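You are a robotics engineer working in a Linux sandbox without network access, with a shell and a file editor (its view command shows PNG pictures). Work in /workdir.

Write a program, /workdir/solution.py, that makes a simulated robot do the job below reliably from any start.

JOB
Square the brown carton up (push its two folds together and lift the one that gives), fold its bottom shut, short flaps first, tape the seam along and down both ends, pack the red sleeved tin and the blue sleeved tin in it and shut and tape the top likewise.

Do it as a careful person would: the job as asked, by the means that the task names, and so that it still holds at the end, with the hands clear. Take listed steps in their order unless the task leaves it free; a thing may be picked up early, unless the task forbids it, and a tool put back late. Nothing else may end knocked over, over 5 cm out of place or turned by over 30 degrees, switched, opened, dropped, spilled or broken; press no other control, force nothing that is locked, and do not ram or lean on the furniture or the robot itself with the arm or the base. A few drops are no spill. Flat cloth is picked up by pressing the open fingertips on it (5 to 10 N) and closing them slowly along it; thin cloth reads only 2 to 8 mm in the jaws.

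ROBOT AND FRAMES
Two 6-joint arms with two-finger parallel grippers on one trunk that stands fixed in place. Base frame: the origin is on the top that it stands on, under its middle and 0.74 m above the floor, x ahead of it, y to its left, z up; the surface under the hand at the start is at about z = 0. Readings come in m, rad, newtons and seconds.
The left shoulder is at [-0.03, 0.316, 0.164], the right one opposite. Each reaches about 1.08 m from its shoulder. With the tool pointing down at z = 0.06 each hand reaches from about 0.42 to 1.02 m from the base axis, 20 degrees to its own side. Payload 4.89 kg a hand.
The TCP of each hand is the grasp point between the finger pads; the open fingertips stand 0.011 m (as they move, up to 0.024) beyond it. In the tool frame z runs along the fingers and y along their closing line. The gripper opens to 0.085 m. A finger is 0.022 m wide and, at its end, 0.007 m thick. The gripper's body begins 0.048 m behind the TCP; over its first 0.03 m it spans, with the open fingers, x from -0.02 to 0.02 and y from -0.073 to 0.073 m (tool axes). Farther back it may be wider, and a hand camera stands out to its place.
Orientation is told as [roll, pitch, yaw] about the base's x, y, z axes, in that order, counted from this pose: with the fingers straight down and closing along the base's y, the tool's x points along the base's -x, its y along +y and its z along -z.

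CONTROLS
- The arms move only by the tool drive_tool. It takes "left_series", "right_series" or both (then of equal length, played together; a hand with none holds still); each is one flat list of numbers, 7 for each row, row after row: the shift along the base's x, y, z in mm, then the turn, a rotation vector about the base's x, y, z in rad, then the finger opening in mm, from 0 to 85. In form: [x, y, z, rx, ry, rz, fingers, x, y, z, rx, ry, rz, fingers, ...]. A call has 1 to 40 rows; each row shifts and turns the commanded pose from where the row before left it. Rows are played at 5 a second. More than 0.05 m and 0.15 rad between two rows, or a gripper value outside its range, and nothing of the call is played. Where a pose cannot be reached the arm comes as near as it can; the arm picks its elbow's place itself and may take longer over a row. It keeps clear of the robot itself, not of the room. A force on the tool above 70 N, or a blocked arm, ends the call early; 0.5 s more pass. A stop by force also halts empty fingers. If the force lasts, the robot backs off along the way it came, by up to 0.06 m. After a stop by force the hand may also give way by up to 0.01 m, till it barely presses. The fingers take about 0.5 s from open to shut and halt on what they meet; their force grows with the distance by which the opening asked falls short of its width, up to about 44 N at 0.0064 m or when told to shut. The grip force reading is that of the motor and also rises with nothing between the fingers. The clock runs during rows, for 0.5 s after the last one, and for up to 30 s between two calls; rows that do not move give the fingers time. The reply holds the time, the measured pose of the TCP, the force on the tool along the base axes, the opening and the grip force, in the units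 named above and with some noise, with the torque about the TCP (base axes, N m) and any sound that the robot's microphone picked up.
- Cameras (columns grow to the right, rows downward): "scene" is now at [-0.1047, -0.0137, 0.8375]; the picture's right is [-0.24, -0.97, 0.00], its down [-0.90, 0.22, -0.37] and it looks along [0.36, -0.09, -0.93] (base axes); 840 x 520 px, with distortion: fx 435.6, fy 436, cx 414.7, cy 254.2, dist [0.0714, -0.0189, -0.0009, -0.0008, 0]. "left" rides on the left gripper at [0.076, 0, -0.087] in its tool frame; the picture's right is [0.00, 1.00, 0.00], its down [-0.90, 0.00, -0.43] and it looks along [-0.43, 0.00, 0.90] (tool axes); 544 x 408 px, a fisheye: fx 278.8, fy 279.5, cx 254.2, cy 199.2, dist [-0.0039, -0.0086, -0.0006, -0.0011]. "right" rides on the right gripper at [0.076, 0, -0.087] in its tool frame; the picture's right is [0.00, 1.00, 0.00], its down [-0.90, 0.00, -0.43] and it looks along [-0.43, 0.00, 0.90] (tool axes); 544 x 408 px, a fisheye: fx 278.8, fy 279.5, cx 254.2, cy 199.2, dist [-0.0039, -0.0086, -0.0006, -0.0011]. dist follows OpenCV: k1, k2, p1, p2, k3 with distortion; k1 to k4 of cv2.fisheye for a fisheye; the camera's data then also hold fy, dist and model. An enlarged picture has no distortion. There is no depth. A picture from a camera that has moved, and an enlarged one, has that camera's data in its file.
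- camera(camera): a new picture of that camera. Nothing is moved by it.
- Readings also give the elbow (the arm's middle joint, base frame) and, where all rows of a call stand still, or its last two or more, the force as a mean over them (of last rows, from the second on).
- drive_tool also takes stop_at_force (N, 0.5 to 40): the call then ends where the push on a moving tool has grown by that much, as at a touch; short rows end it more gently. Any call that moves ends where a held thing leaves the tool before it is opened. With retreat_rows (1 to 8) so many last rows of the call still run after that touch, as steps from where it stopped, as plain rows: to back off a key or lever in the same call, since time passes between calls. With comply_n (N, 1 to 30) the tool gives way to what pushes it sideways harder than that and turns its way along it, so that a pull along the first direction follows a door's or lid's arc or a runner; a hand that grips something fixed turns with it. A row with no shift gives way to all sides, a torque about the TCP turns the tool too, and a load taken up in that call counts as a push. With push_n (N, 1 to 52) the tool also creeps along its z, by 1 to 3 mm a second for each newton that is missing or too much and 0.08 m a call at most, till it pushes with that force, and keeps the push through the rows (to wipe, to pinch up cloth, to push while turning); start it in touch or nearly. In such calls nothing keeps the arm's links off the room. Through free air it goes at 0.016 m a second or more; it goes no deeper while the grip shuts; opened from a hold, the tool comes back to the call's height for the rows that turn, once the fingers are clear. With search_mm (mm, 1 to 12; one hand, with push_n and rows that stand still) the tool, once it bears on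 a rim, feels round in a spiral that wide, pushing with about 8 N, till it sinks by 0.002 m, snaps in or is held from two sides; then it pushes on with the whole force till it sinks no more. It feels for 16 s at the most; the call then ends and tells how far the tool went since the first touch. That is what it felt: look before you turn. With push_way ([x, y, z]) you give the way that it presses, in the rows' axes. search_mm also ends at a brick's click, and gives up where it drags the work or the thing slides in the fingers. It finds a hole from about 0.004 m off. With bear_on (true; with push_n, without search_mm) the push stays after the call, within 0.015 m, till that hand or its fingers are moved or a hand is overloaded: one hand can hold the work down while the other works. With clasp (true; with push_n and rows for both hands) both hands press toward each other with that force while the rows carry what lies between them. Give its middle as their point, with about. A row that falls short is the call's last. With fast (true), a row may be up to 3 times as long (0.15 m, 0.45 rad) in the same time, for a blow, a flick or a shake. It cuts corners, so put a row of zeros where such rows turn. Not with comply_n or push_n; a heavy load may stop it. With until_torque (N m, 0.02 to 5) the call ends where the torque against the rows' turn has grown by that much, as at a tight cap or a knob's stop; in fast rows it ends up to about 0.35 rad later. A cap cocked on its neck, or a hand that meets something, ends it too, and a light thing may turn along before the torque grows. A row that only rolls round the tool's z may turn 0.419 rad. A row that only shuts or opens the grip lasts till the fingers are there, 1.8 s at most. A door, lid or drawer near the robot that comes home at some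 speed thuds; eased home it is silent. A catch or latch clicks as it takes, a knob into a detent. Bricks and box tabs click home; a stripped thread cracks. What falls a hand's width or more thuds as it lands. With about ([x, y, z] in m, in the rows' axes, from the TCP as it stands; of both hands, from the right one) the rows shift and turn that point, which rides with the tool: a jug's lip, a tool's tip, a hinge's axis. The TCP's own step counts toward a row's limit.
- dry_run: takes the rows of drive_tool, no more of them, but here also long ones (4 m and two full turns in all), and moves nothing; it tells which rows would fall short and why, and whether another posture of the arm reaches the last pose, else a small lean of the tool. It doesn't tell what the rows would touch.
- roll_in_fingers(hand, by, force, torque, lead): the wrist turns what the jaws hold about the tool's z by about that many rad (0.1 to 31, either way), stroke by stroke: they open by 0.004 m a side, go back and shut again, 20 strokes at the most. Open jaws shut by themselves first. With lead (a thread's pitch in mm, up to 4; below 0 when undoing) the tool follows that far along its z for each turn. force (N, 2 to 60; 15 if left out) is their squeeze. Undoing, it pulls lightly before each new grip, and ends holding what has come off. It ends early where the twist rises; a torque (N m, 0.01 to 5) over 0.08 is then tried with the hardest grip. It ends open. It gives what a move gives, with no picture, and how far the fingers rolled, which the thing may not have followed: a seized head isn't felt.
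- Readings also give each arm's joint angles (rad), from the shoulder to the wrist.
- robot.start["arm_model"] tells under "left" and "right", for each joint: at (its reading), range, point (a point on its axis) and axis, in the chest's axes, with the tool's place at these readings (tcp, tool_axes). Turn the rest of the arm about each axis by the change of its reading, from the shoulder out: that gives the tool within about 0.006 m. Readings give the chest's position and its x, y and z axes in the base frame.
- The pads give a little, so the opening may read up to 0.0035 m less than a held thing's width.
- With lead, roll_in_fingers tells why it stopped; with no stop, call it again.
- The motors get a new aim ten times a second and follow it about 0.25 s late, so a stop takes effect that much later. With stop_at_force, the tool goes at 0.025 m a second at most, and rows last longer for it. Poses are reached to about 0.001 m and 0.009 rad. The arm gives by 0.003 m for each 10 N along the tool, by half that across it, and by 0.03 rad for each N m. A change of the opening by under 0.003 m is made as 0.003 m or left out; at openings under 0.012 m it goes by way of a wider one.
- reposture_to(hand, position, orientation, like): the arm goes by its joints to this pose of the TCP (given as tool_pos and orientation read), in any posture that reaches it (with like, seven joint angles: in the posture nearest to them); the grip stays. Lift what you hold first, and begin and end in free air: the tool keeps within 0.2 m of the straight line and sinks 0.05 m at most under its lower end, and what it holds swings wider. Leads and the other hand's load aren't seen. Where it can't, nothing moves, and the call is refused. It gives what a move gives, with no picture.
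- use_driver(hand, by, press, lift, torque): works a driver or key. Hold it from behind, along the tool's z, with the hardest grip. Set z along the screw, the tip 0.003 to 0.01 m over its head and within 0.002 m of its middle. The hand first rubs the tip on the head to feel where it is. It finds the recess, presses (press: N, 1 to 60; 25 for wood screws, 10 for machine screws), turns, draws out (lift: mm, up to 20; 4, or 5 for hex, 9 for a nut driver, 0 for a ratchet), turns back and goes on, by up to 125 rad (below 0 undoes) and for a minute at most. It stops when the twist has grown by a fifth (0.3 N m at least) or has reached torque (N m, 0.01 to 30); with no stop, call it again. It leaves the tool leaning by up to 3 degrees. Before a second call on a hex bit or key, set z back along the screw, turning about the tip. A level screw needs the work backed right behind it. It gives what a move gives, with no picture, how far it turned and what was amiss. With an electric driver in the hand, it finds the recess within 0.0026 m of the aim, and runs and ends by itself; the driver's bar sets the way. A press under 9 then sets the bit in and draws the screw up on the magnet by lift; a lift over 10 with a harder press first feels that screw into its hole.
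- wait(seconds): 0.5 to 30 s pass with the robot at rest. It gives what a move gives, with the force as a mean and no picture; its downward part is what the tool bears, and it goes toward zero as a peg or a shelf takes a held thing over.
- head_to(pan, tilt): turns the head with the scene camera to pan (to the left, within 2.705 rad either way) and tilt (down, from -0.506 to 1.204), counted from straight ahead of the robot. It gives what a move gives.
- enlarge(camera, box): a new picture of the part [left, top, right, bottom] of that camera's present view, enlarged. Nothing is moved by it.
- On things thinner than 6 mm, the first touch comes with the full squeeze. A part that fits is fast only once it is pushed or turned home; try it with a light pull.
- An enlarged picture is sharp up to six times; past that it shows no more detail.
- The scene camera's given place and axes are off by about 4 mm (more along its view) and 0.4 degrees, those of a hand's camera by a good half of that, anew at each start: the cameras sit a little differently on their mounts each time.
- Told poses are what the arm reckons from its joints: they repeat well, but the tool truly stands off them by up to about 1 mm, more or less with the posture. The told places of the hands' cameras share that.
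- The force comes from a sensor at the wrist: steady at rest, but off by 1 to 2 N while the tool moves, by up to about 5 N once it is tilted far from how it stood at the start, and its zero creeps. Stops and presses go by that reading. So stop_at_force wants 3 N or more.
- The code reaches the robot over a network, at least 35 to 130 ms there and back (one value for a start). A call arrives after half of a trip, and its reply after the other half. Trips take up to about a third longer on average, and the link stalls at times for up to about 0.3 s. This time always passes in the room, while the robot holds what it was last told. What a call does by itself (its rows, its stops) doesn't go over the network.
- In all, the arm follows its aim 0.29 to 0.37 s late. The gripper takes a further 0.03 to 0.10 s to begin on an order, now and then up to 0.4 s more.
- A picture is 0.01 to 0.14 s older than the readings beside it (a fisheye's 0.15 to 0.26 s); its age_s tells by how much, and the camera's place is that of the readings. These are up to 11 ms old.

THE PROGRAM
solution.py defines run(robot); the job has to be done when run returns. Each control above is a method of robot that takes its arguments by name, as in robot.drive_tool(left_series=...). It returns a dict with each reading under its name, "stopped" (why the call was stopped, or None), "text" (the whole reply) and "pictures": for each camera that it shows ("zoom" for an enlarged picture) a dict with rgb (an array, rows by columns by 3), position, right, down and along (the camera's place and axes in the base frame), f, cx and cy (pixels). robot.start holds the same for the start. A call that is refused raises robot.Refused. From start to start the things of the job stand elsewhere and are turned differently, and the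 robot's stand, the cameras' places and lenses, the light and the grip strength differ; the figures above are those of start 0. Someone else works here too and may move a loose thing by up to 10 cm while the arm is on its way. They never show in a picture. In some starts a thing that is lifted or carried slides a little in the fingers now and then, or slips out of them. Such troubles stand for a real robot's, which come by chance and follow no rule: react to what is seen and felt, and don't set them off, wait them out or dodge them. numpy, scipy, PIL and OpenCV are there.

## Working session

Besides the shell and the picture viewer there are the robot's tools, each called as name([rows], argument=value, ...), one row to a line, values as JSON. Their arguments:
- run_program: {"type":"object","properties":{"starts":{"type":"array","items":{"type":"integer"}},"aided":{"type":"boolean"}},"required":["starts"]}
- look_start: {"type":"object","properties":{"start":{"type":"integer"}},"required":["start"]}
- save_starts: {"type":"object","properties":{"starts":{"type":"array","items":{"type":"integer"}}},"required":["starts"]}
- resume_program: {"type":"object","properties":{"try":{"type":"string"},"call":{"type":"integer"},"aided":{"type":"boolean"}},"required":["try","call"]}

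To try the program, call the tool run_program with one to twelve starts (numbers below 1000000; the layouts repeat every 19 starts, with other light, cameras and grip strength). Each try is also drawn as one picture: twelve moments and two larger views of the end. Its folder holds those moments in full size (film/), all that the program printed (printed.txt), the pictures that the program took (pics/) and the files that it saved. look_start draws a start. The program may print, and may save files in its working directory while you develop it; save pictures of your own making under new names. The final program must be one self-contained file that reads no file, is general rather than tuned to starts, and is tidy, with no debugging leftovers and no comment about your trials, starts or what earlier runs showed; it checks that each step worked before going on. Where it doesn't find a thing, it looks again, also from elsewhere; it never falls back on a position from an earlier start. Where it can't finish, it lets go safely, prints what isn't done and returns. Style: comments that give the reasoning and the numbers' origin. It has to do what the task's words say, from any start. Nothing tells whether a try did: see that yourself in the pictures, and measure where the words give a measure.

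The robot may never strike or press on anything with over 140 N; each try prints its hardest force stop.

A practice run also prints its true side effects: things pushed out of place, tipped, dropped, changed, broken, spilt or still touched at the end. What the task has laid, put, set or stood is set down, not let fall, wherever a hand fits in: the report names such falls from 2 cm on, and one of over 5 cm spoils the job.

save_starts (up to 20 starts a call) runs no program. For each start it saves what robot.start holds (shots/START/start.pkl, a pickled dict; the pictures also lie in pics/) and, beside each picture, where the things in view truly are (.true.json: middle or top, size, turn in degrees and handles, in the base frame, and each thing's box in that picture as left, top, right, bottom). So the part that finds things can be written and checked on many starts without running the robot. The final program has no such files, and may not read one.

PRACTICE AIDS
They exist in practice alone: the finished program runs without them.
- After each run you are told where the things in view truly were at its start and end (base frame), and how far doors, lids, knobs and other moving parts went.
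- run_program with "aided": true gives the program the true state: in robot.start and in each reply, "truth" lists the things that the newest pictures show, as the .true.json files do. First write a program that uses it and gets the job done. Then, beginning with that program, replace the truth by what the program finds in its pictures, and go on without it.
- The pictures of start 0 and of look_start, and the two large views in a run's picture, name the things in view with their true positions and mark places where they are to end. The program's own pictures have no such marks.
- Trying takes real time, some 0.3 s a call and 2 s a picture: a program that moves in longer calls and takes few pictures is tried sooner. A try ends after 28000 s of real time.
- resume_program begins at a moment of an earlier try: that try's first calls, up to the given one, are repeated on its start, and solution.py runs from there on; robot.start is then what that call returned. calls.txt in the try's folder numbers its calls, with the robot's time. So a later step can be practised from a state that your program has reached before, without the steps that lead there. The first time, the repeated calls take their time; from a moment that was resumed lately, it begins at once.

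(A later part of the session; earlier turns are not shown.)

```bash
cd /workdir; cp -r src /tmp/src_079
cat > /tmp/l2b.py <<'EOF'
import sys,time,pickle
sys.path.insert(0,'/workdir/dev')
import kmock
from kmock import S,np
np.set_printoptions(precision=3,suppress=True)
rob=kmock.Rob(2); rob.step=0; cell=S.Cell(rob)
for a in cell.arms: print(np.degrees(a.joints),a.tool[:3,3])
cell.drive({arm: [S.raised(arm.aim, max(0, 0.42 - arm.aim[2, 3]))] for arm in cell.arms})
cell.blocks["bench"] = [(S.pose([0.75, 0, 0]), np.array([0.5, 2, 0.3])),(S.pose(S.X * (max(arm.tool[0, 3] for arm in cell.arms) + 0.25)), np.array([0.1, 2, 2]))]
for a in cell.arms: print(np.degrees(a.joints),a.tool[:3,3])
t=time.time(); cell.fold_back(*cell.arms); print(time.time()-t,rob.n,rob.t,rob.low)
EOF
OMP_NUM_THREADS=1 python /tmp/l2b.py; cat dev/build.py; sed -n 80,125p dev/spy.py
```

```text
[30.309 22.976 64.802 87.777 90.012 30.195] [ 0.56  -0.028  0.328]
[-88.522   2.177  96.028  98.09   90.012 -88.522] [ 0.207 -0.92   0.291]
[30.309 25.447 47.611 73.058 90.012 30.195] [ 0.56  -0.028  0.42 ]
[-88.522   2.577  76.597  79.059  90.012 -88.522] [ 0.207 -0.92   0.42 ]
7.897622346878052 4 21.59999999999996 []
# build.py final | dev [RUN STEP] [last=N] [extra.py] : solution.py from src (dev: with logging; RUN STEP: resume state)
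import sys,pickle,glob,base64,zlib,os
R=lambda f: open('/workdir/'+f).read()
src=''.join(R('src/'+f) for f in sorted(os.listdir('/workdir/src')) if f.endswith('.py'))
if sys.argv[1]=='dev':
    src+=R('dev/spy.py'); a=sys.argv[2:]
    for x in a:
        if x.startswith('last='): src+='LAST=%s\n'%x[5:]
        if x.endswith('.py'): src+=open(x).read()
    upto=[int(x[5:]) for x in a if x.startswith('call=')]
    a=[x for x in a if '=' not in x and not x.endswith('.py')]
    if a:
        run=sorted(glob.glob('/workdir/runs/%s*'%a[0]))[-1]; b=open(run+'/state%02d.pkl'%int(a[1]),'rb').read()
        src+='STATE=%r\n'%base64.b64encode(zlib.compress(b)).decode()
        class U(pickle.Unpickler):
            def find_class(s,m,n): return type(n,(),{}) if not m.startswith(('numpy','builtins')) else super().find_class(m,n)
        import io; n=U(io.BytesIO(b)).load()[1]; rep={}
        if upto:
            g=open(run+'/replies.pkl','rb')
            while True:
                try: k,name,r=pickle.load(g)
                except EOFError: break
                if n<k<=upto[0]: rep[k]=(name,r)
        src+='REPLIES=%r\n'%base64.b64encode(zlib.compress(pickle.dumps(rep))).decode()
        print('resume',os.path.basename(run),'call',(upto or [n])[0])
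open('/workdir/solution.py','w').write(src); compile(src,'solution.py','exec')
_init=Trouble.__init__
def _tinit(s,*a):
    _init(s,*a); fr=[x for x in _tb.extract_stack() if x.name not in('_run_code','_run_module_as_main','run_path','_run_module_code','run','<module>','_tinit','accomplish','attempt','w')]
    if not any(x.name in('best','will_do','rolling') for x in fr[:-1]): log('  !!TROUBLE',a,' '.join('%s:%d'%(x.name,x.lineno) for x in fr))
Trouble.__init__=_tinit
def _state(job):
    d={k:v for k,v in job.__dict__.items() if k not in('cell','eyes','plan','left','right')}; d['box']=job.box and _bx(job.box); d['shapes']=[_bx(b) for b in job.shapes]; d["rolling_site"]=job.rolling_site and _bx(job.rolling_site)
    return d,job.cell.blocks,job.cell.clutter,job.eyes.mount,job.eyes.pan,SPY.last,job.eyes.overview and {**job.eyes.overview.__dict__,'image':np.zeros((520,840,1),'u1'),'blurred':{}},[(a.aim,a.opening,a.load) for a in job.cell.arms]
def flaps(tag='',box=[300,120,520,300]):
    SPY.enlarge(camera='scene',box=box,debug=True); log('   ',tag,_flaps(),[(t['top'],t['yaw']) for k,t in SPY.new.items() if k=='brown carton inside'])
def dev_job(robot):
    global SPY
    SPY=Spy(robot); job=SPY.job=Job(SPY); SPY.cell=job.cell; SPY.step=''
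    return job
def run(robot):
    first=0
    if globals().get('STATE') and robot.start['time']>0:
        import base64,zlib
        first,n,(d,blocks,clutter,mount,pan,*more,arms)=_pickle.loads(zlib.decompress(base64.b64decode(STATE)))
        REPLAY.update(_pickle.loads(zlib.decompress(base64.b64decode(REPLIES))))
        if not globals().get('AFTER'): robot.start=more[0]
        job=dev_job(robot); SPY.n,job.cell.blocks,job.cell.clutter,job.eyes.mount,job.eyes.pan=n,blocks,clutter,mount,pan; job.__dict__.update(d)
        job.box=job.box and _ub(job.box); job.shapes=[_ub(b) for b in job.shapes]; job.rolling_site=job.rolling_site and _ub(job.rolling_site)
        for a,(a.aim,a.opening,a.load) in zip(job.cell.arms,arms): pass
        if more[1]: job.eyes.overview=Picture.__new__(Picture); job.eyes.overview.__dict__.update(more[1])
        if globals().get('AFTER'):
            for a in job.cell.arms: a.aim=a.tool; a.opening=a.width
            AFTER(job)
    else: job=dev_job(robot)
    t0=_time.time(); done=[]
    steps=[('survey',job.survey),('plan',job.choose_sites)]+[(s[0],partial(job.accomplish,s[1:])) for s in job.steps()]
    try:
        for k,(what,step) in list(enumerate(steps))[first:globals().get('LAST')]:
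            _pickle.dump((k,SPY.n,_state(job)),open('state%02d.pkl'%k,'wb')); SPY.step=what
            log('STEP %d %s real %.0f'%(k,what,_time.time()-t0)); done.append('%d@%d'%(k,SPY.n)); step()
            if k==1: log('  sites W',_mm(job.taping_site),'T',_mm(job.turning_site),job.sense,'S',_mm(job.squaring_site),_mm(job.rolling_site.frame))
        _pickle.dump((k+1,SPY.n,_state(job)),open('state%02d.pkl'%(k+1),'wb')); print('done')
    except Trouble as e:
        print('GAVE UP in',k,what,':',e,[(x.name,x.lineno) for x in _tb.extract_tb(e.__traceback__)][1:])
        try: SPY.camera(camera='scene',debug=True)
        except Exception: pass
    print('steps',' '.join(done[-3:]),'real %.0f'%(_time.time()-t0))
```

```bash
cd /workdir; ls; wc -l src/*; ps aux --sort=-%mem | head -5; free -m
```

```text
__pycache__
dev
pics
runs
shots
solution.py
src
start0
v
   256 src/a_geo.py
   396 src/b_arm.py
   141 src/c_things.py
   543 src/d_see.py
  1115 src/e_job.py
  2451 total
USER       PID %CPU %MEM    VSZ   RSS TTY      STAT START   TIME COMMAND
root         1  0.4  0.3  69544 16116 ?        S<Ll 06:13   4:16 /process_api --firecracker-init --addr 0.0.0.0:2024 --max-ws-buffer-size 32768 --block-local-connections --log-vsock-port 5002 --control-vsock-port 5001 --listen-vsock-port 2024 --tcp-readiness-only --auth-required
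agent     6378  0.0  0.1   7112  4216 ?        R    21:49   0:00 ps aux --sort=-%mem
agent      443  0.0  0.0   6208  3700 ?        Ss   06:13   0:02 bash /dev/fd/3
               total        used        free      shared  buff/cache   available
Mem:            3984         373        3318          13         529        3611
Swap:              0           0           0
```

```bash
cd /workdir; cat dev/kall.sh; cat dev/build.py; diff -r /tmp/src_079 src && echo same
```

```text
#!/bin/bash
cd /workdir; L=${@:-0 1 3 4 5 6 7 8 9 10 11 12 13 14 15 16 17 18}
echo $L | tr ' ' '\n' | OMP_NUM_THREADS=1 xargs -P2 -n1 python dev/kmock.py 2>&1 | sort -n | sed 's/np.float64//g' | cut -c1-${W:-400}
# build.py final | dev [RUN STEP] [last=N] [extra.py] : solution.py from src (dev: with logging; RUN STEP: resume state)
import sys,pickle,glob,base64,zlib,os
R=lambda f: open('/workdir/'+f).read()
src=''.join(R('src/'+f) for f in sorted(os.listdir('/workdir/src')) if f.endswith('.py'))
if sys.argv[1]=='dev':
    src+=R('dev/spy.py'); a=sys.argv[2:]
    for x in a:
        if x.startswith('last='): src+='LAST=%s\n'%x[5:]
        if x.endswith('.py'): src+=open(x).read()
    upto=[int(x[5:]) for x in a if x.startswith('call=')]
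    a=[x for x in a if '=' not in x and not x.endswith('.py')]
    if a:
        run=sorted(glob.glob('/workdir/runs/%s*'%a[0]))[-1]; b=open(run+'/state%02d.pkl'%int(a[1]),'rb').read()
        src+='STATE=%r\n'%base64.b64encode(zlib.compress(b)).decode()
        class U(pickle.Unpickler):
            def find_class(s,m,n): return type(n,(),{}) if not m.startswith(('numpy','builtins')) else super().find_class(m,n)
        import io; n=U(io.BytesIO(b)).load()[1]; rep={}
        if upto:
            g=open(run+'/replies.pkl','rb')
            while True:
                try: k,name,r=pickle.load(g)
                except EOFError: break
                if n<k<=upto[0]: rep[k]=(name,r)
        src+='REPLIES=%r\n'%base64.b64encode(zlib.compress(pickle.dumps(rep))).decode()
        print('resume',os.path.basename(run),'call',(upto or [n])[0])
open('/workdir/solution.py','w').write(src); compile(src,'solution.py','exec')
same
```

```bash
cd /workdir; (time dev/kall.sh) > /tmp/kall_079.txt 2>&1 &
cd /workdir; sed -n 1,420p src/e_job.py
```

```text
# ------------------------------------------------------------------------------------------ plans

def tin_grip(lean, camera, at=0):
    """The tool in a tin's frame: across it and leant along it. The pads bear on its rim alone, so they reach well below that."""
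    return pose([at, 0, 2 * TIN[2] - 0.01], leaning(X, lean, camera * X))


def gun_grip(lean, camera, at):
    """The tool in the gun's frame: across the handle, leant towards the nose."""
    return pose([at, HANDLE_LINE, 0.032], leaning(X, lean, camera * X))


# The gun's handle lies too near the right arm's base for an upright hand, so that hand leans over the
# roll, the farther back the more it leans. For taping the left hand comes from behind the handle.
TAPING_GRIP = gun_grip(-44, 1, -0.05)
GUN_GRIPS = [gun_grip(lean, camera, at) for lean, at in ((22, -0.054), (30, -0.058), (12, -0.05), (0, -0.045), (40, -0.07), (-22, -0.05))
             for camera in (1, -1)] + [TAPING_GRIP]
GUN_SPOTS = np.array([on_table(*spot) for spot in product(sweep(0.13, 0.43, 0.015), sweep(-0.52, -0.16, 0.015), range(100, 320, 10))])
PACKING_GRIPS = [tin_grip(10 * end, end, -0.015 * end) for end in (1, -1)]   # one grip, from either end
TIN_GRIPS = [tin_grip(lean, camera, 0.025 * lean / 45) for lean in (0, 15, -15, 30, -30, 45, -45) for camera in (1, -1)]
HIGH_GRIPS = [raised(grip, 0.014) for grip in TIN_GRIPS]   # for a tin that has fallen among other things
JAWS = {"gun": 0.05, **{name: OPEN for name in TINS}}   # the opening with which the hand comes
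APPROACH = 0.08   # a grip is lined up from this far back, where the hand's camera sees the thing whole

LEG = 0.05        # how far the tape goes down each end wall, as the leaflet draws it
START_TILT, END_TILT, CUT_TILT = 5, 50, 36


def lined_up(tool, grip):
    """The tool before a grip. For taping the hand is at the end of its reach and leant far, so it comes straight down."""
    return raised(tool, APPROACH) if is_near(grip, TAPING_GRIP, 0.02, 15) else drawn_back(tool, APPROACH)


def reaching(place, grip):
    """The tool lined up before a grip, at it, and lifted."""
    return [lined_up(place @ grip, grip), place @ grip, raised(place @ grip, 0.05)]


def gun_pose(along, height, tilt):
    """In the box's ground frame, the gun with its roller's middle there, its handle tilted ahead of upright."""
    nose, roll_side = -Z * cos(tilt) - X * sin(tilt), Z * sin(tilt) - X * cos(tilt)
    return placed(ROLLER, np.array([along, 0, height]), np.column_stack([nose, roll_side, np.cross(nose, roll_side)]))


def taping_outline(box, grip):
    """The tool's main poses in taping: five while a hand holds ahead of it, then five with that hand behind."""
    top = box.top()
    wall, over = OUTER[0] + ROLLER_RADIUS, top + ROLLER_RADIUS
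    return [box.ground() @ gun_pose(*where) @ grip for where in (
        (-wall - 0.03, top - LEG, START_TILT), (-wall, top - LEG, START_TILT), (-wall, top - 0.03, START_TILT),
        (-wall, over, START_TILT), (-0.07, over, START_TILT + 5), (0.06, over, 40), (wall, over, END_TILT),
        (wall, top - LEG, END_TILT), (wall, top - LEG, CUT_TILT), (wall + 0.03, top - LEG, CUT_TILT))]


def fold_edge(flat, lean, side, along, height):
    """A half open hand beside a fold, touching it with the fingertips' inner edges only.

    Flat finger faces would pinch both layers of card and lock the fold.
    """
    rotation = leaning(side * X, lean, side * X)
    return flat @ touching(np.array([along, 0, height]), rotation, 0.05, -side * X)


def fixed_fold_hand(flat, gap, height=0.004, lean=10):
    return fold_edge(flat, lean, -1, FIXED_FOLD - gap, height)


def giving_fold_hand(flat, angle, gap, lift):
    """The hand at the fold that gives, when the narrow wall under it stands at this angle."""
    return fold_edge(flat, 15, 1, INNER[0] + 2 * INNER[1] * cos(angle) + gap, CARD + 2 * INNER[1] * sin(angle) + lift)


def lying_box(flat):
    return Box(flat @ pose(0 * Z, turn(X, -90)))


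def flap_hand(ground, hinge, outward, rotation, angle, radius=0.055):
    """Shut fingertips on the outside of a flap that is folded in by this angle."""
    push = -outward * cos(angle) - Z * sin(angle)
    point = hinge + (Z * cos(angle) - outward * sin(angle)) * radius - push * CARD
    return ground @ touching(point, rotation, SHUT, push)


def corner_grips(*ends):
    """In a long flap's frame, pinches on its corners, leant so far that the gripper's links stay beyond the box's end."""
    return [pose([end * (INNER[0] - 0.012), CARD / 2, 0.05], leaning(end * X, lean, camera * X))
            for end, lean, camera in product(ends, (62, 55, 70), (1, -1))]


def least_room(*moves):
    return min(move.room for move in moves)


def is_at(place, site):
    """Near enough for the moves that were planned for a site to have room still."""
    return is_near(place, site, 0.008, 3.5)


def shift_to(box, axis, goal):
    """The shift over the table (x, y, yaw) that lines a box's own axis up with that of a pose."""
    return np.array([*(goal - box.frame)[:2, 3], wrapped(heading(goal[:3, :3] @ axis) - heading(box.frame[:3, :3] @ axis), 180)])


def half_way(box, site):
    return pose((site - box.frame)[:3, 3] / 2) @ box.frame


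def upside_down(site, shut=()):
    return Box(site @ pose(0 * Z, turn(X, 180)), shut)


def swept(*moves):
    """All balls of the arms and of what they move, along these moves."""
    return np.vstack([part.reshape(-1, 4) for move in moves for part in (move.balls, move.moved)])


def clear_of(reserved, name, places):
    """For each place, how far a loose thing there is from the reserved balls, which have 1 cm to spare."""
    return (map_value(map_of(reserved), apply(places, BALLS[name][:, :3])) - BALLS[name][:, 3]).min(-1) + 0.01


class Planner:
    """Chooses places on the table and the hands' moves. Nothing here moves the robot."""

    def __init__(self, cell):
        self.cell = cell
        self.left, self.right = cell.arms

    @contextmanager
    def supposing(self, without=(), **blocks):
        """For a while, reckon with these blocks too, and without those named."""
        kept = self.cell.blocks
        self.cell.blocks = {name: part for name, part in {**kept, **blocks}.items() if name not in without}
        try:
            yield
        finally:
            self.cell.blocks = kept

    def floor_room(self, frames, balls, skip=()):
        """For each pose, the least room of these balls, laid out from it."""
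        return in_parts(lambda part: self.cell.room_at(laid_out(part, balls), skip).min(-1), frames, 1000)

    def moving(self, move, frames, balls, name):
        """Count the room of the thing that a move takes through these poses toward the move's room."""
        room = self.floor_room(frames, balls, [name])
        move.moved, move.room = laid_out(frames, balls), min(move.room, room[np.argmax(room > 0):].min())   # it may start in touch
        if move.room <= 0 or room.min() < min(room[0] - 0.003, 0):
            raise Trouble(f"no room to move the {name}")

    @staticmethod
    def best(candidates, moves_of, what, count=25):
        """The first candidate whose moves have room enough, else the roomiest of the first so many; and its moves."""
        found = []
        for candidate in candidates[:count]:
            with suppress(Trouble):
                found.append((candidate, moves_of(candidate)))
                if least_room(*found[-1][1]) > ENOUGH:
                    break
        if not found:
            raise Trouble(f"no room {what}")
        return max(found, key=lambda result: least_room(*result[1]))

    # ---- places

    def carrying(self, arms, name, place, grips, spots):
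        """The move that takes a loose thing to one of the spots by one of the grips, earlier ones by preference."""
        return self.cell.choose_arm(arms, [Move(reaching(place, grip) + reaching(spot, grip), (spot, grip)) for spot in spots for grip in grips], JAWS[name], name)

    def handling(self, arm, name, spots, grip):
        """For each spot, an arm's room to take a loose thing from there, or to set it down."""
        poses = np.array(spots)[:, None] @ reaching(np.eye(4), grip)
        room = arm.solve(poses)[1].all(1) * 1.0
        for part, load in (poses[:, 2:], load_of(name, grip)), (poses[:, :2], NO_LOAD):
            room[room > 0] = np.minimum(room[room > 0], self.cell.rate(arm, list(map(Move, part[room > 0])), JAWS[name], load, name))
        return room

    def parking(self, name, spots, grips, reserved):
        """Those spots for a loose thing from which the left hand can take it, the best first, and their rooms.

        The thing had better be clear of the `reserved` balls, though the arms may find other moves.
        """
        room = self.floor_room(spots, BALLS[name], [name])
        spots, room = spots[room > 0.008], room[room > 0.008]
        clear = clear_of(reserved, name, spots)
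        merit = np.minimum(room, PLENTY) + np.minimum(clear, PLENTY) - np.linspace(0, 0.006, len(spots))
        order = np.argsort(-merit)[:5000]
        handy = np.max([self.handling(self.left, name, spots[order], grip) for grip in grips], 0)
        ranks = [k for k in np.argsort(-merit[order] - 2 * np.minimum(handy, PLENTY)) if handy[k] > 0.004]
        return spots[order][ranks], np.minimum(handy, np.minimum(room, clear)[order])[ranks]

    def tin_spots(self, name, place, site, reserved):
        """Where a tin can wait until it is packed; none if it can stay."""
        spots = [on_table(*spot) for spot in product(sweep(-0.04, 0.56, 0.012), sweep(-0.2, 0.35, 0.012), (0, 45, 90, 135))]
        spots.sort(key=lambda spot: norm(spot[:3, 3] - place[:3, 3]))
        with self.supposing(without=["carton"], box=Box(site, (-1,)).solid()):
            if any(self.parking(name, place[None], PACKING_GRIPS, reserved)[1] > ENOUGH):
                return []
            spots = self.parking(name, np.array(spots), PACKING_GRIPS, reserved)[0]
        if not len(spots):
            raise Trouble(f"no free spot for the {name}")
        return [spot @ on_table(0, 0, yaw) for spot in spots[:12] for yaw in (0, 180)]

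    def handing_over(self, place, home, arm, reserved):
        """An arm's move that lays the gun where the left hand can take it for taping, and the right one to take it home."""
        spots, rooms = self.parking("gun", GUN_SPOTS, [TAPING_GRIP], reserved)
        spots, rooms = spots[rooms > 0][:120], rooms[rooms > 0][:120]
        there, back = ([Move(reaching(end, grip) + reaching(spot, grip), (spot, grip)) for spot in spots for grip in GUN_GRIPS] for end in (place, home))
        rooms = np.minimum(rooms, self.cell.rate(self.right, back, JAWS["gun"], work="gun").reshape(-1, len(GUN_GRIPS)).max(1))
        rooms = np.minimum(np.repeat(rooms, len(GUN_GRIPS)), self.cell.rate(arm, there, JAWS["gun"], work="gun"))
        if not (rooms > 0).any():
            raise Trouble("no spot to pass the gun from hand to hand")
        move = there[self.cell.merit(rooms).argmax()]
        move.room, move.moved = rooms[there.index(move)], laid_out(move.way[0], GUN_BALLS)
        return move

    def fetching(self, place, home, reserved):
        """The same by either arm, and if it can be to a spot clear of the reserved balls, where the gun may stay."""
        ways = list(product((self.right, self.left), (reserved, NO_LOAD)))
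        return self.best(ways, lambda way: [self.handing_over(place, home, *way)], "to fetch the gun")[1][0]

    def taping_site(self, gun):
        """Where the box is to stand, and all moves made there.

        The seam has to lie about diagonal, so that the left arm has the gun at its own side.
        """
        sites = np.array([on_table(*site) for site in product(sweep(0.26, 0.365, 0.015), sweep(-0.2, 0.01, 0.015), (45, 35, 55))])
        free = self.floor_room(sites, footprint(-0.125, 0.125, OUTER[1]))
        sites, free = sites[free > 0.01], free[free > 0.01]
        moves = [Move(taping_outline(upside_down(site), TAPING_GRIP) + taping_outline(Box(site, (-1,)), TAPING_GRIP)) for site in sites]
        with self.supposing(without=["gun"]):
            room = np.minimum(self.cell.rate(self.left, moves, HANDLE_WIDTH, load_of("gun", TAPING_GRIP)), free)
        cost = [0.03 * norm((table_place(site) - [0.29, 0, 45]) * [1, 0.7, 0.003]) for site in sites]
        order = np.argsort(cost - np.minimum(room, PLENTY))

        def moves_of(site):
            with self.supposing(box=upside_down(site).roofed()):
                return [*self.closing(upside_down(site)), *self.closing(Box(site, (-1,))), self.handing_over(gun, gun, self.right, NO_LOAD)]

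        return self.best(sites[order[room[order] > 0]], moves_of, "to tape the box", 50)

    def turning_site(self, site):
        """Where the box is to be turned over and which way round, and the moves from the taping site and back."""
        places = [on_table(*place) for place in product(sweep(0.21, 0.33, 0.03), sweep(-0.2, 0.04, 0.04), (25, 5))]
        places = sorted(np.array(places)[self.floor_room(places, footprint(-0.14, 0.14, OUTER[1])) > 0.015], key=lambda place: apart(place, site)[0])

        def moves_of(candidate):
            place, sense = candidate
            first = self.rolling(upside_down(place, (-1,)), Y, sense, place)
            second = self.rolling(Box(first[0].way, (-1,)), Y, sense, place)
            return [*first, *second, *self.rolling(upside_down(site, (-1,)), Y, 0, place), self.steering(Box(second[0].way, (-1,)), site)]

        return self.best(list(product([site, *places], (1, -1))), moves_of, "to turn the box over", 150)

    def squaring_sites(self):
        sites = [on_table(*site) for site in product(sweep(0.18, 0.33, 0.015), sweep(-0.24, 0.14, 0.02), (-90, -83, -76, -68, -60, -100))]
        return np.array(sites)[self.floor_room(sites, CARTON_POINTS, ["mounts"]) > 0.005]

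    def squaring_site(self, flat, taping_site, others=()):
        """Whether the flat carton is to stay or lie at another site, how far it is to slide as it opens, and the moves up to the taping site."""
        candidates = list(product([flat, *others], (0, 0.04, -0.04, 0.08, -0.08, -0.12)))

        def arms_room(part):
            pairs = [self.squaring(*candidate) for candidate in part]
            with self.supposing(carton=[(np.array([giving.way for _, giving in pairs]), UPPER_WALL)]):
                return np.min([self.cell.rate(arm, moves, 0.05, work="carton") for arm, moves in zip(self.cell.arms, zip(*pairs))], 0)

        ends = np.array([site @ pose(X * slide) for site, slide in candidates])
        leaning_over = footprint(FIXED_FOLD - CLUTTER_HEIGHT, INNER[0], FLAT_HALF_WIDTH)   # what it covers when it is folded past square
        room = np.min([in_parts(arms_room, candidates, AT_ONCE), self.floor_room(ends, leaning_over, ["mounts", "carton"]),
                       self.floor_room([site for site, _ in candidates], CARTON_POINTS, ["mounts", "carton"]) + 0.003], 0)
        # Best of all it stays where it is, and ends near the taping site.
        cost = [0.3 * norm(end[:3, 3] - taping_site[:3, 3]) + 0.1 * abs(slide) + 0.04 * (site is not flat)
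                + 0.1 * norm(site[:3, 3] - flat[:3, 3]) for end, (site, slide) in zip(ends, candidates)]
        order = np.argsort(cost - 6 * np.minimum(room, PLENTY))

        def moves_of(k):
            box = lying_box(ends[k])
            with self.supposing(without=["carton"]):
                fixed, giving = self.together(*self.squaring(*candidates[k]))
                rolls = self.rolling(box, X, -1, half_way(box, taping_site))
                fixed.moved = laid_out([blend(flat, candidates[k][0], share) for share in (0.5, 1)] + [ends[k]], CARTON_POINTS)
                return [fixed, giving, *rolls, self.steering(Box(rolls[0].way), taping_site)]

        chosen, moves = self.best(order[room[order] > 0], moves_of, "to square the carton", 100)
        return candidates[chosen], moves

    # ---- moves

    def closing(self, box):
        """All moves that pack the standing box, if it has a bottom, and shut its upper end."""
        moves = [*self.taping(box), *self.short_folding(box), *self.long_folding(box)]
        return moves + [self.packing(box, corner) for corner in (1, -1) if box.shut]

    @staticmethod
    def squaring(flat, slide, first=2):
        """The outlines of both hands' moves in squaring from this angle on, the carton sliding lengthwise between them."""
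        slid = flat @ pose(X * slide)
        stations = [(flat, max(first, angle)) for angle in (0, 0, 48, 58)] + [(slid, max(first, angle)) for angle in (65, 90, 105, 135)]
        fixed = [fixed_fold_hand(flat, 0.012, 0.06), fixed_fold_hand(flat, 0.012), *[fixed_fold_hand(frame, 0) for frame, _ in stations[2:5]],
                 *[fixed_fold_hand(slid, gap, height, 25) for gap, height in ((0.003, 0.0095), (0.05, 0.06), (0.05, 0.15))]]
        giving = [giving_fold_hand(flat, first, 0.012, 0.05), giving_fold_hand(flat, first, 0.012, 0),
                  *[giving_fold_hand(frame, angle, 0, 0) for frame, angle in stations[2:]]]
        return Move(fixed), Move(giving, [frame @ pose(2 * INNER[1] * (X * cos(angle) + Z * sin(angle))) for frame, angle in stations])

    def together(self, fixed, giving):
        """Rate the two moves of squaring. The upper wall rises to the height of the arms' shoulders."""
        with self.supposing(without=["box"], carton=[(np.array(giving.way), UPPER_WALL)]):
            self.cell.choose(self.right, [giving], 0.05, work="carton")   # the left hand leaves when the walls are upright
            return self.cell.choose(self.left, [fixed], 0.05, work="carton", beside=giving.balls[:6]), giving

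    def sliding(self, arm, place, grip, goal):
        """A hand's poses that slide the gun over the table; none if things are in the way."""
        def room_at(places):
            room = self.floor_room(places, GUN_BALLS, ["gun"]) + 0.002   # its balls are that much too large
            joints, reached = arm.solve(places @ grip)
            free = reached & (room > 0)
            room[free] = np.minimum(room[free], self.cell.arm_room(arm, joints[free], HANDLE_WIDTH, NO_LOAD, "gun")[1])
            return room * free

        with suppress(Trouble):
            move = Move(roomiest_way(room_at, place, goal) @ grip)
            return move.poses if self.cell.rate(arm, [move], HANDLE_WIDTH, work="gun")[0] > -0.004 else None

    def dragging(self, flat, site):
        """One hand's move that slides the flat carton under two fingertips."""
        def clearance(places):
            return self.floor_room(shifted(np.eye(4), places), CARTON_POINTS, ["carton", "mounts"])[:, None]

        start, end = table_place(flat), table_place(site)
        end[2] = start[2] + wrapped(end[2] - start[2])
        corners, way = find_path(clearance, start, end, np.array([0.05, 0.05, 15]), 0.012), [flat]
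        for a, b in zip(corners, corners[1:]):
            # The fingertips turn it only while it also slides, by 0.4 m a radian; in a tight turn they go round in circles.
            circles = max(0, int(np.ceil((0.4 * np.radians(abs(b - a)[2]) - norm((b - a)[:2])) / (2 * np.pi * 0.01))))
            for share in np.linspace(0, 1, max(5, 6 * circles)):
                angle = 360 * circles * share
                way.append(on_table(*a + (b - a) * share + 0.01 * (circles > 0) * (X * cos(angle) + Y * sin(angle))))
        way.append(site)

        holds = [touching(np.array([at, 0, 0.011]), leaning(X, lean, camera * X), OPEN, -Z)
                 for at in (0.04, 0, 0.09) for lean in (0, -15, 15, -30, 30) for camera in (1, -1)]
        return self.drawing("carton", way, holds, OPEN)

    def freeing(self, name, place, grips):
        """One hand's move that slides a cornered thing under its shut fingertips to where one of the grips has room."""
        steps = [(far * cos(angle), far * sin(angle), 0) for far in (0.05, 0.08, 0.12, 0.18) for angle in range(0, 360, 30)]
        top = np.array([*BLOCKS[name][0][0][:2], LOOSE_HEIGHT])   # of the gun, that is its roll's hub
        holds = [touching(top, turn(Z, yaw) @ leaning(X, lean, camera * X), SHUT, -Z)
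                 for lean in (15, 30, 45) for yaw in range(0, 360, 45) for camera in (1, -1)]

        def moves_of(goal):
            way = [blend(place, goal, share) for share in sweep(0, 1, 0.125)]
            taking, move = self.carrying(self.cell.arms, name, goal, grips, [goal]), self.drawing(name, way, holds, SHUT)
            self.moving(move, way, BALLS[name], name)
            return move, taking

        goals = shifted(place, np.array(steps))
        return self.best(goals[self.floor_room(goals, BALLS[name], [name]) > 0.005], moves_of, f"to get at the {name}", 48)[1][0]

    def drawing(self, name, way, holds, opening):
        """The move that presses on a thing by one of the holds and takes it along a way."""
        moves = [Move([raised(way[0] @ hold, 0.06), *[place @ hold for place in way], raised(way[-1] @ hold, 0.06)], way[-1]) for hold in holds]
        return self.cell.choose_arm(self.cell.arms, moves, opening, name)

    def rolling(self, box, axis, sense, goal):
        """Both hands' moves that roll the clasped box a quarter turn about its own x or y axis.

        One hand's two fingertips turn it, the other's shut tips are the pivot. `sense` is 1, -1, or 0
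        for no roll; meanwhile that axis goes over the table to line up with that of the pose `goal`.
        """
        # A box that is only shifted can be taken higher up, by steeper hands.
        middle, cones = (box.frame[:3, 3], (56, 48, 64)) if sense else (box.frame[:3, 3] + Z * 0.025, (64, 72, 78))
        half, about = OUTER @ axis, box.frame[:3, :3] @ axis
        leftward = about * np.sign(about[1])
        # The box is lifted, turned and set down. It may lag behind the hand, so it never sinks while it turns.
        shares = np.array([0, *sweep(0, 1, 1 / 12), 1])
        unrolled = shifted(box.frame, shares[:, None] * shift_to(box, axis, goal))
        frames = np.array([frame @ pose(0 * Z, turn(axis, 90 * sense * share)) for frame, share in zip(unrolled, shares)])
        frames[:, 2, 3] -= [box.lowest(frame) for frame in frames]
        frames[1:-1, 2, 3] = np.maximum.accumulate(frames[1:-1, 2, 3]) + 0.012
        unrolled[:, 2, 3] = frames[:, 2, 3]

        def clasping(outward, cone, swing, opening):
            rotation = axes(-outward * cos(cone) - turn(leftward, swing) @ Z * sin(cone), outward)
            tool = touching(middle + outward * (half - 0.002), rotation, opening, -outward)   # 2 mm each make 5 N
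            steps = (frames if opening else unrolled) @ inverse(box.frame)
            near, far = ([raised(step @ pose(outward * gap) @ tool, lift) for step in steps[[0, -1]]] for gap, lift in ((0.02, 0), (0.04, 0.02)))
            return Move([far[0], near[0], *steps @ tool, near[1], far[1]], frames[-1])

        pairs = []
        for turner in self.cell.arms:
            choices = []
            for arm, outward in ((self.left, leftward), (self.right, -leftward)):
                if arm is turner:   # it swings through a quarter turn, so it starts 45 degrees back
                    opening, swings = 0.06, np.array([0, 15, -15, 30, -30]) - 45 * sense * np.sign(about[1])
                else:
                    opening, swings = SHUT, (0, 25, -25, 50, -50)
                choices += [[clasping(outward, cone, swing, opening) for cone in cones for swing in swings], opening]
            with self.supposing(box=carried(box.solid(), frames[np.pad(range(len(frames)), 2, "edge")] @ inverse(box.frame))), suppress(Trouble):
                pairs.append(self.cell.choose_pair(*choices, "box"))
        if not pairs:
            raise Trouble("the arms have no room to roll the box")
        pair = pairs[self.cell.merit(np.array([least_room(*pair) for pair in pairs])).argmax()]
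        self.moving(pair[0], frames, box.points(), "box")
        return pair

    def steering(self, box, site):
        """One hand's move that slides the standing box to a site, holding it by an upper long flap."""
        ground, grips, folded = box.ground(), [], max(box.folded[2:]) > 20
        way, opening = [blend(ground, site, share) for share in sweep(0, 1, 0.25)], 0.03 if folded else 0.04
        rim = [pose([0, CARD / 2, FLAP - 0.012], leaning(X, lean, camera * X)) for lean in (0, 15, -15, 30, -30) for camera in (1, -1)]
        for crease, angle in map(box.long_flap, (1, -1)):
            grips += [inverse(ground) @ crease @ pose(0 * Z, turn(X, angle)) @ grip for grip in (corner_grips(1, -1) if folded else rim)]

        def moves_of(arm):
            moves = [Move([drawn_back(ground @ grip, 0.06), *[place @ grip for place in way], drawn_back(site @ grip, 0.06)]) for grip in grips]
            return [self.cell.choose(arm, moves, opening, work="box")]

        with self.supposing(box=carried(box.blocks(), [ground, *way, site] @ inverse(ground))):
            move, = self.best(self.cell.arms, moves_of, "to take the box by a flap")[1]
```

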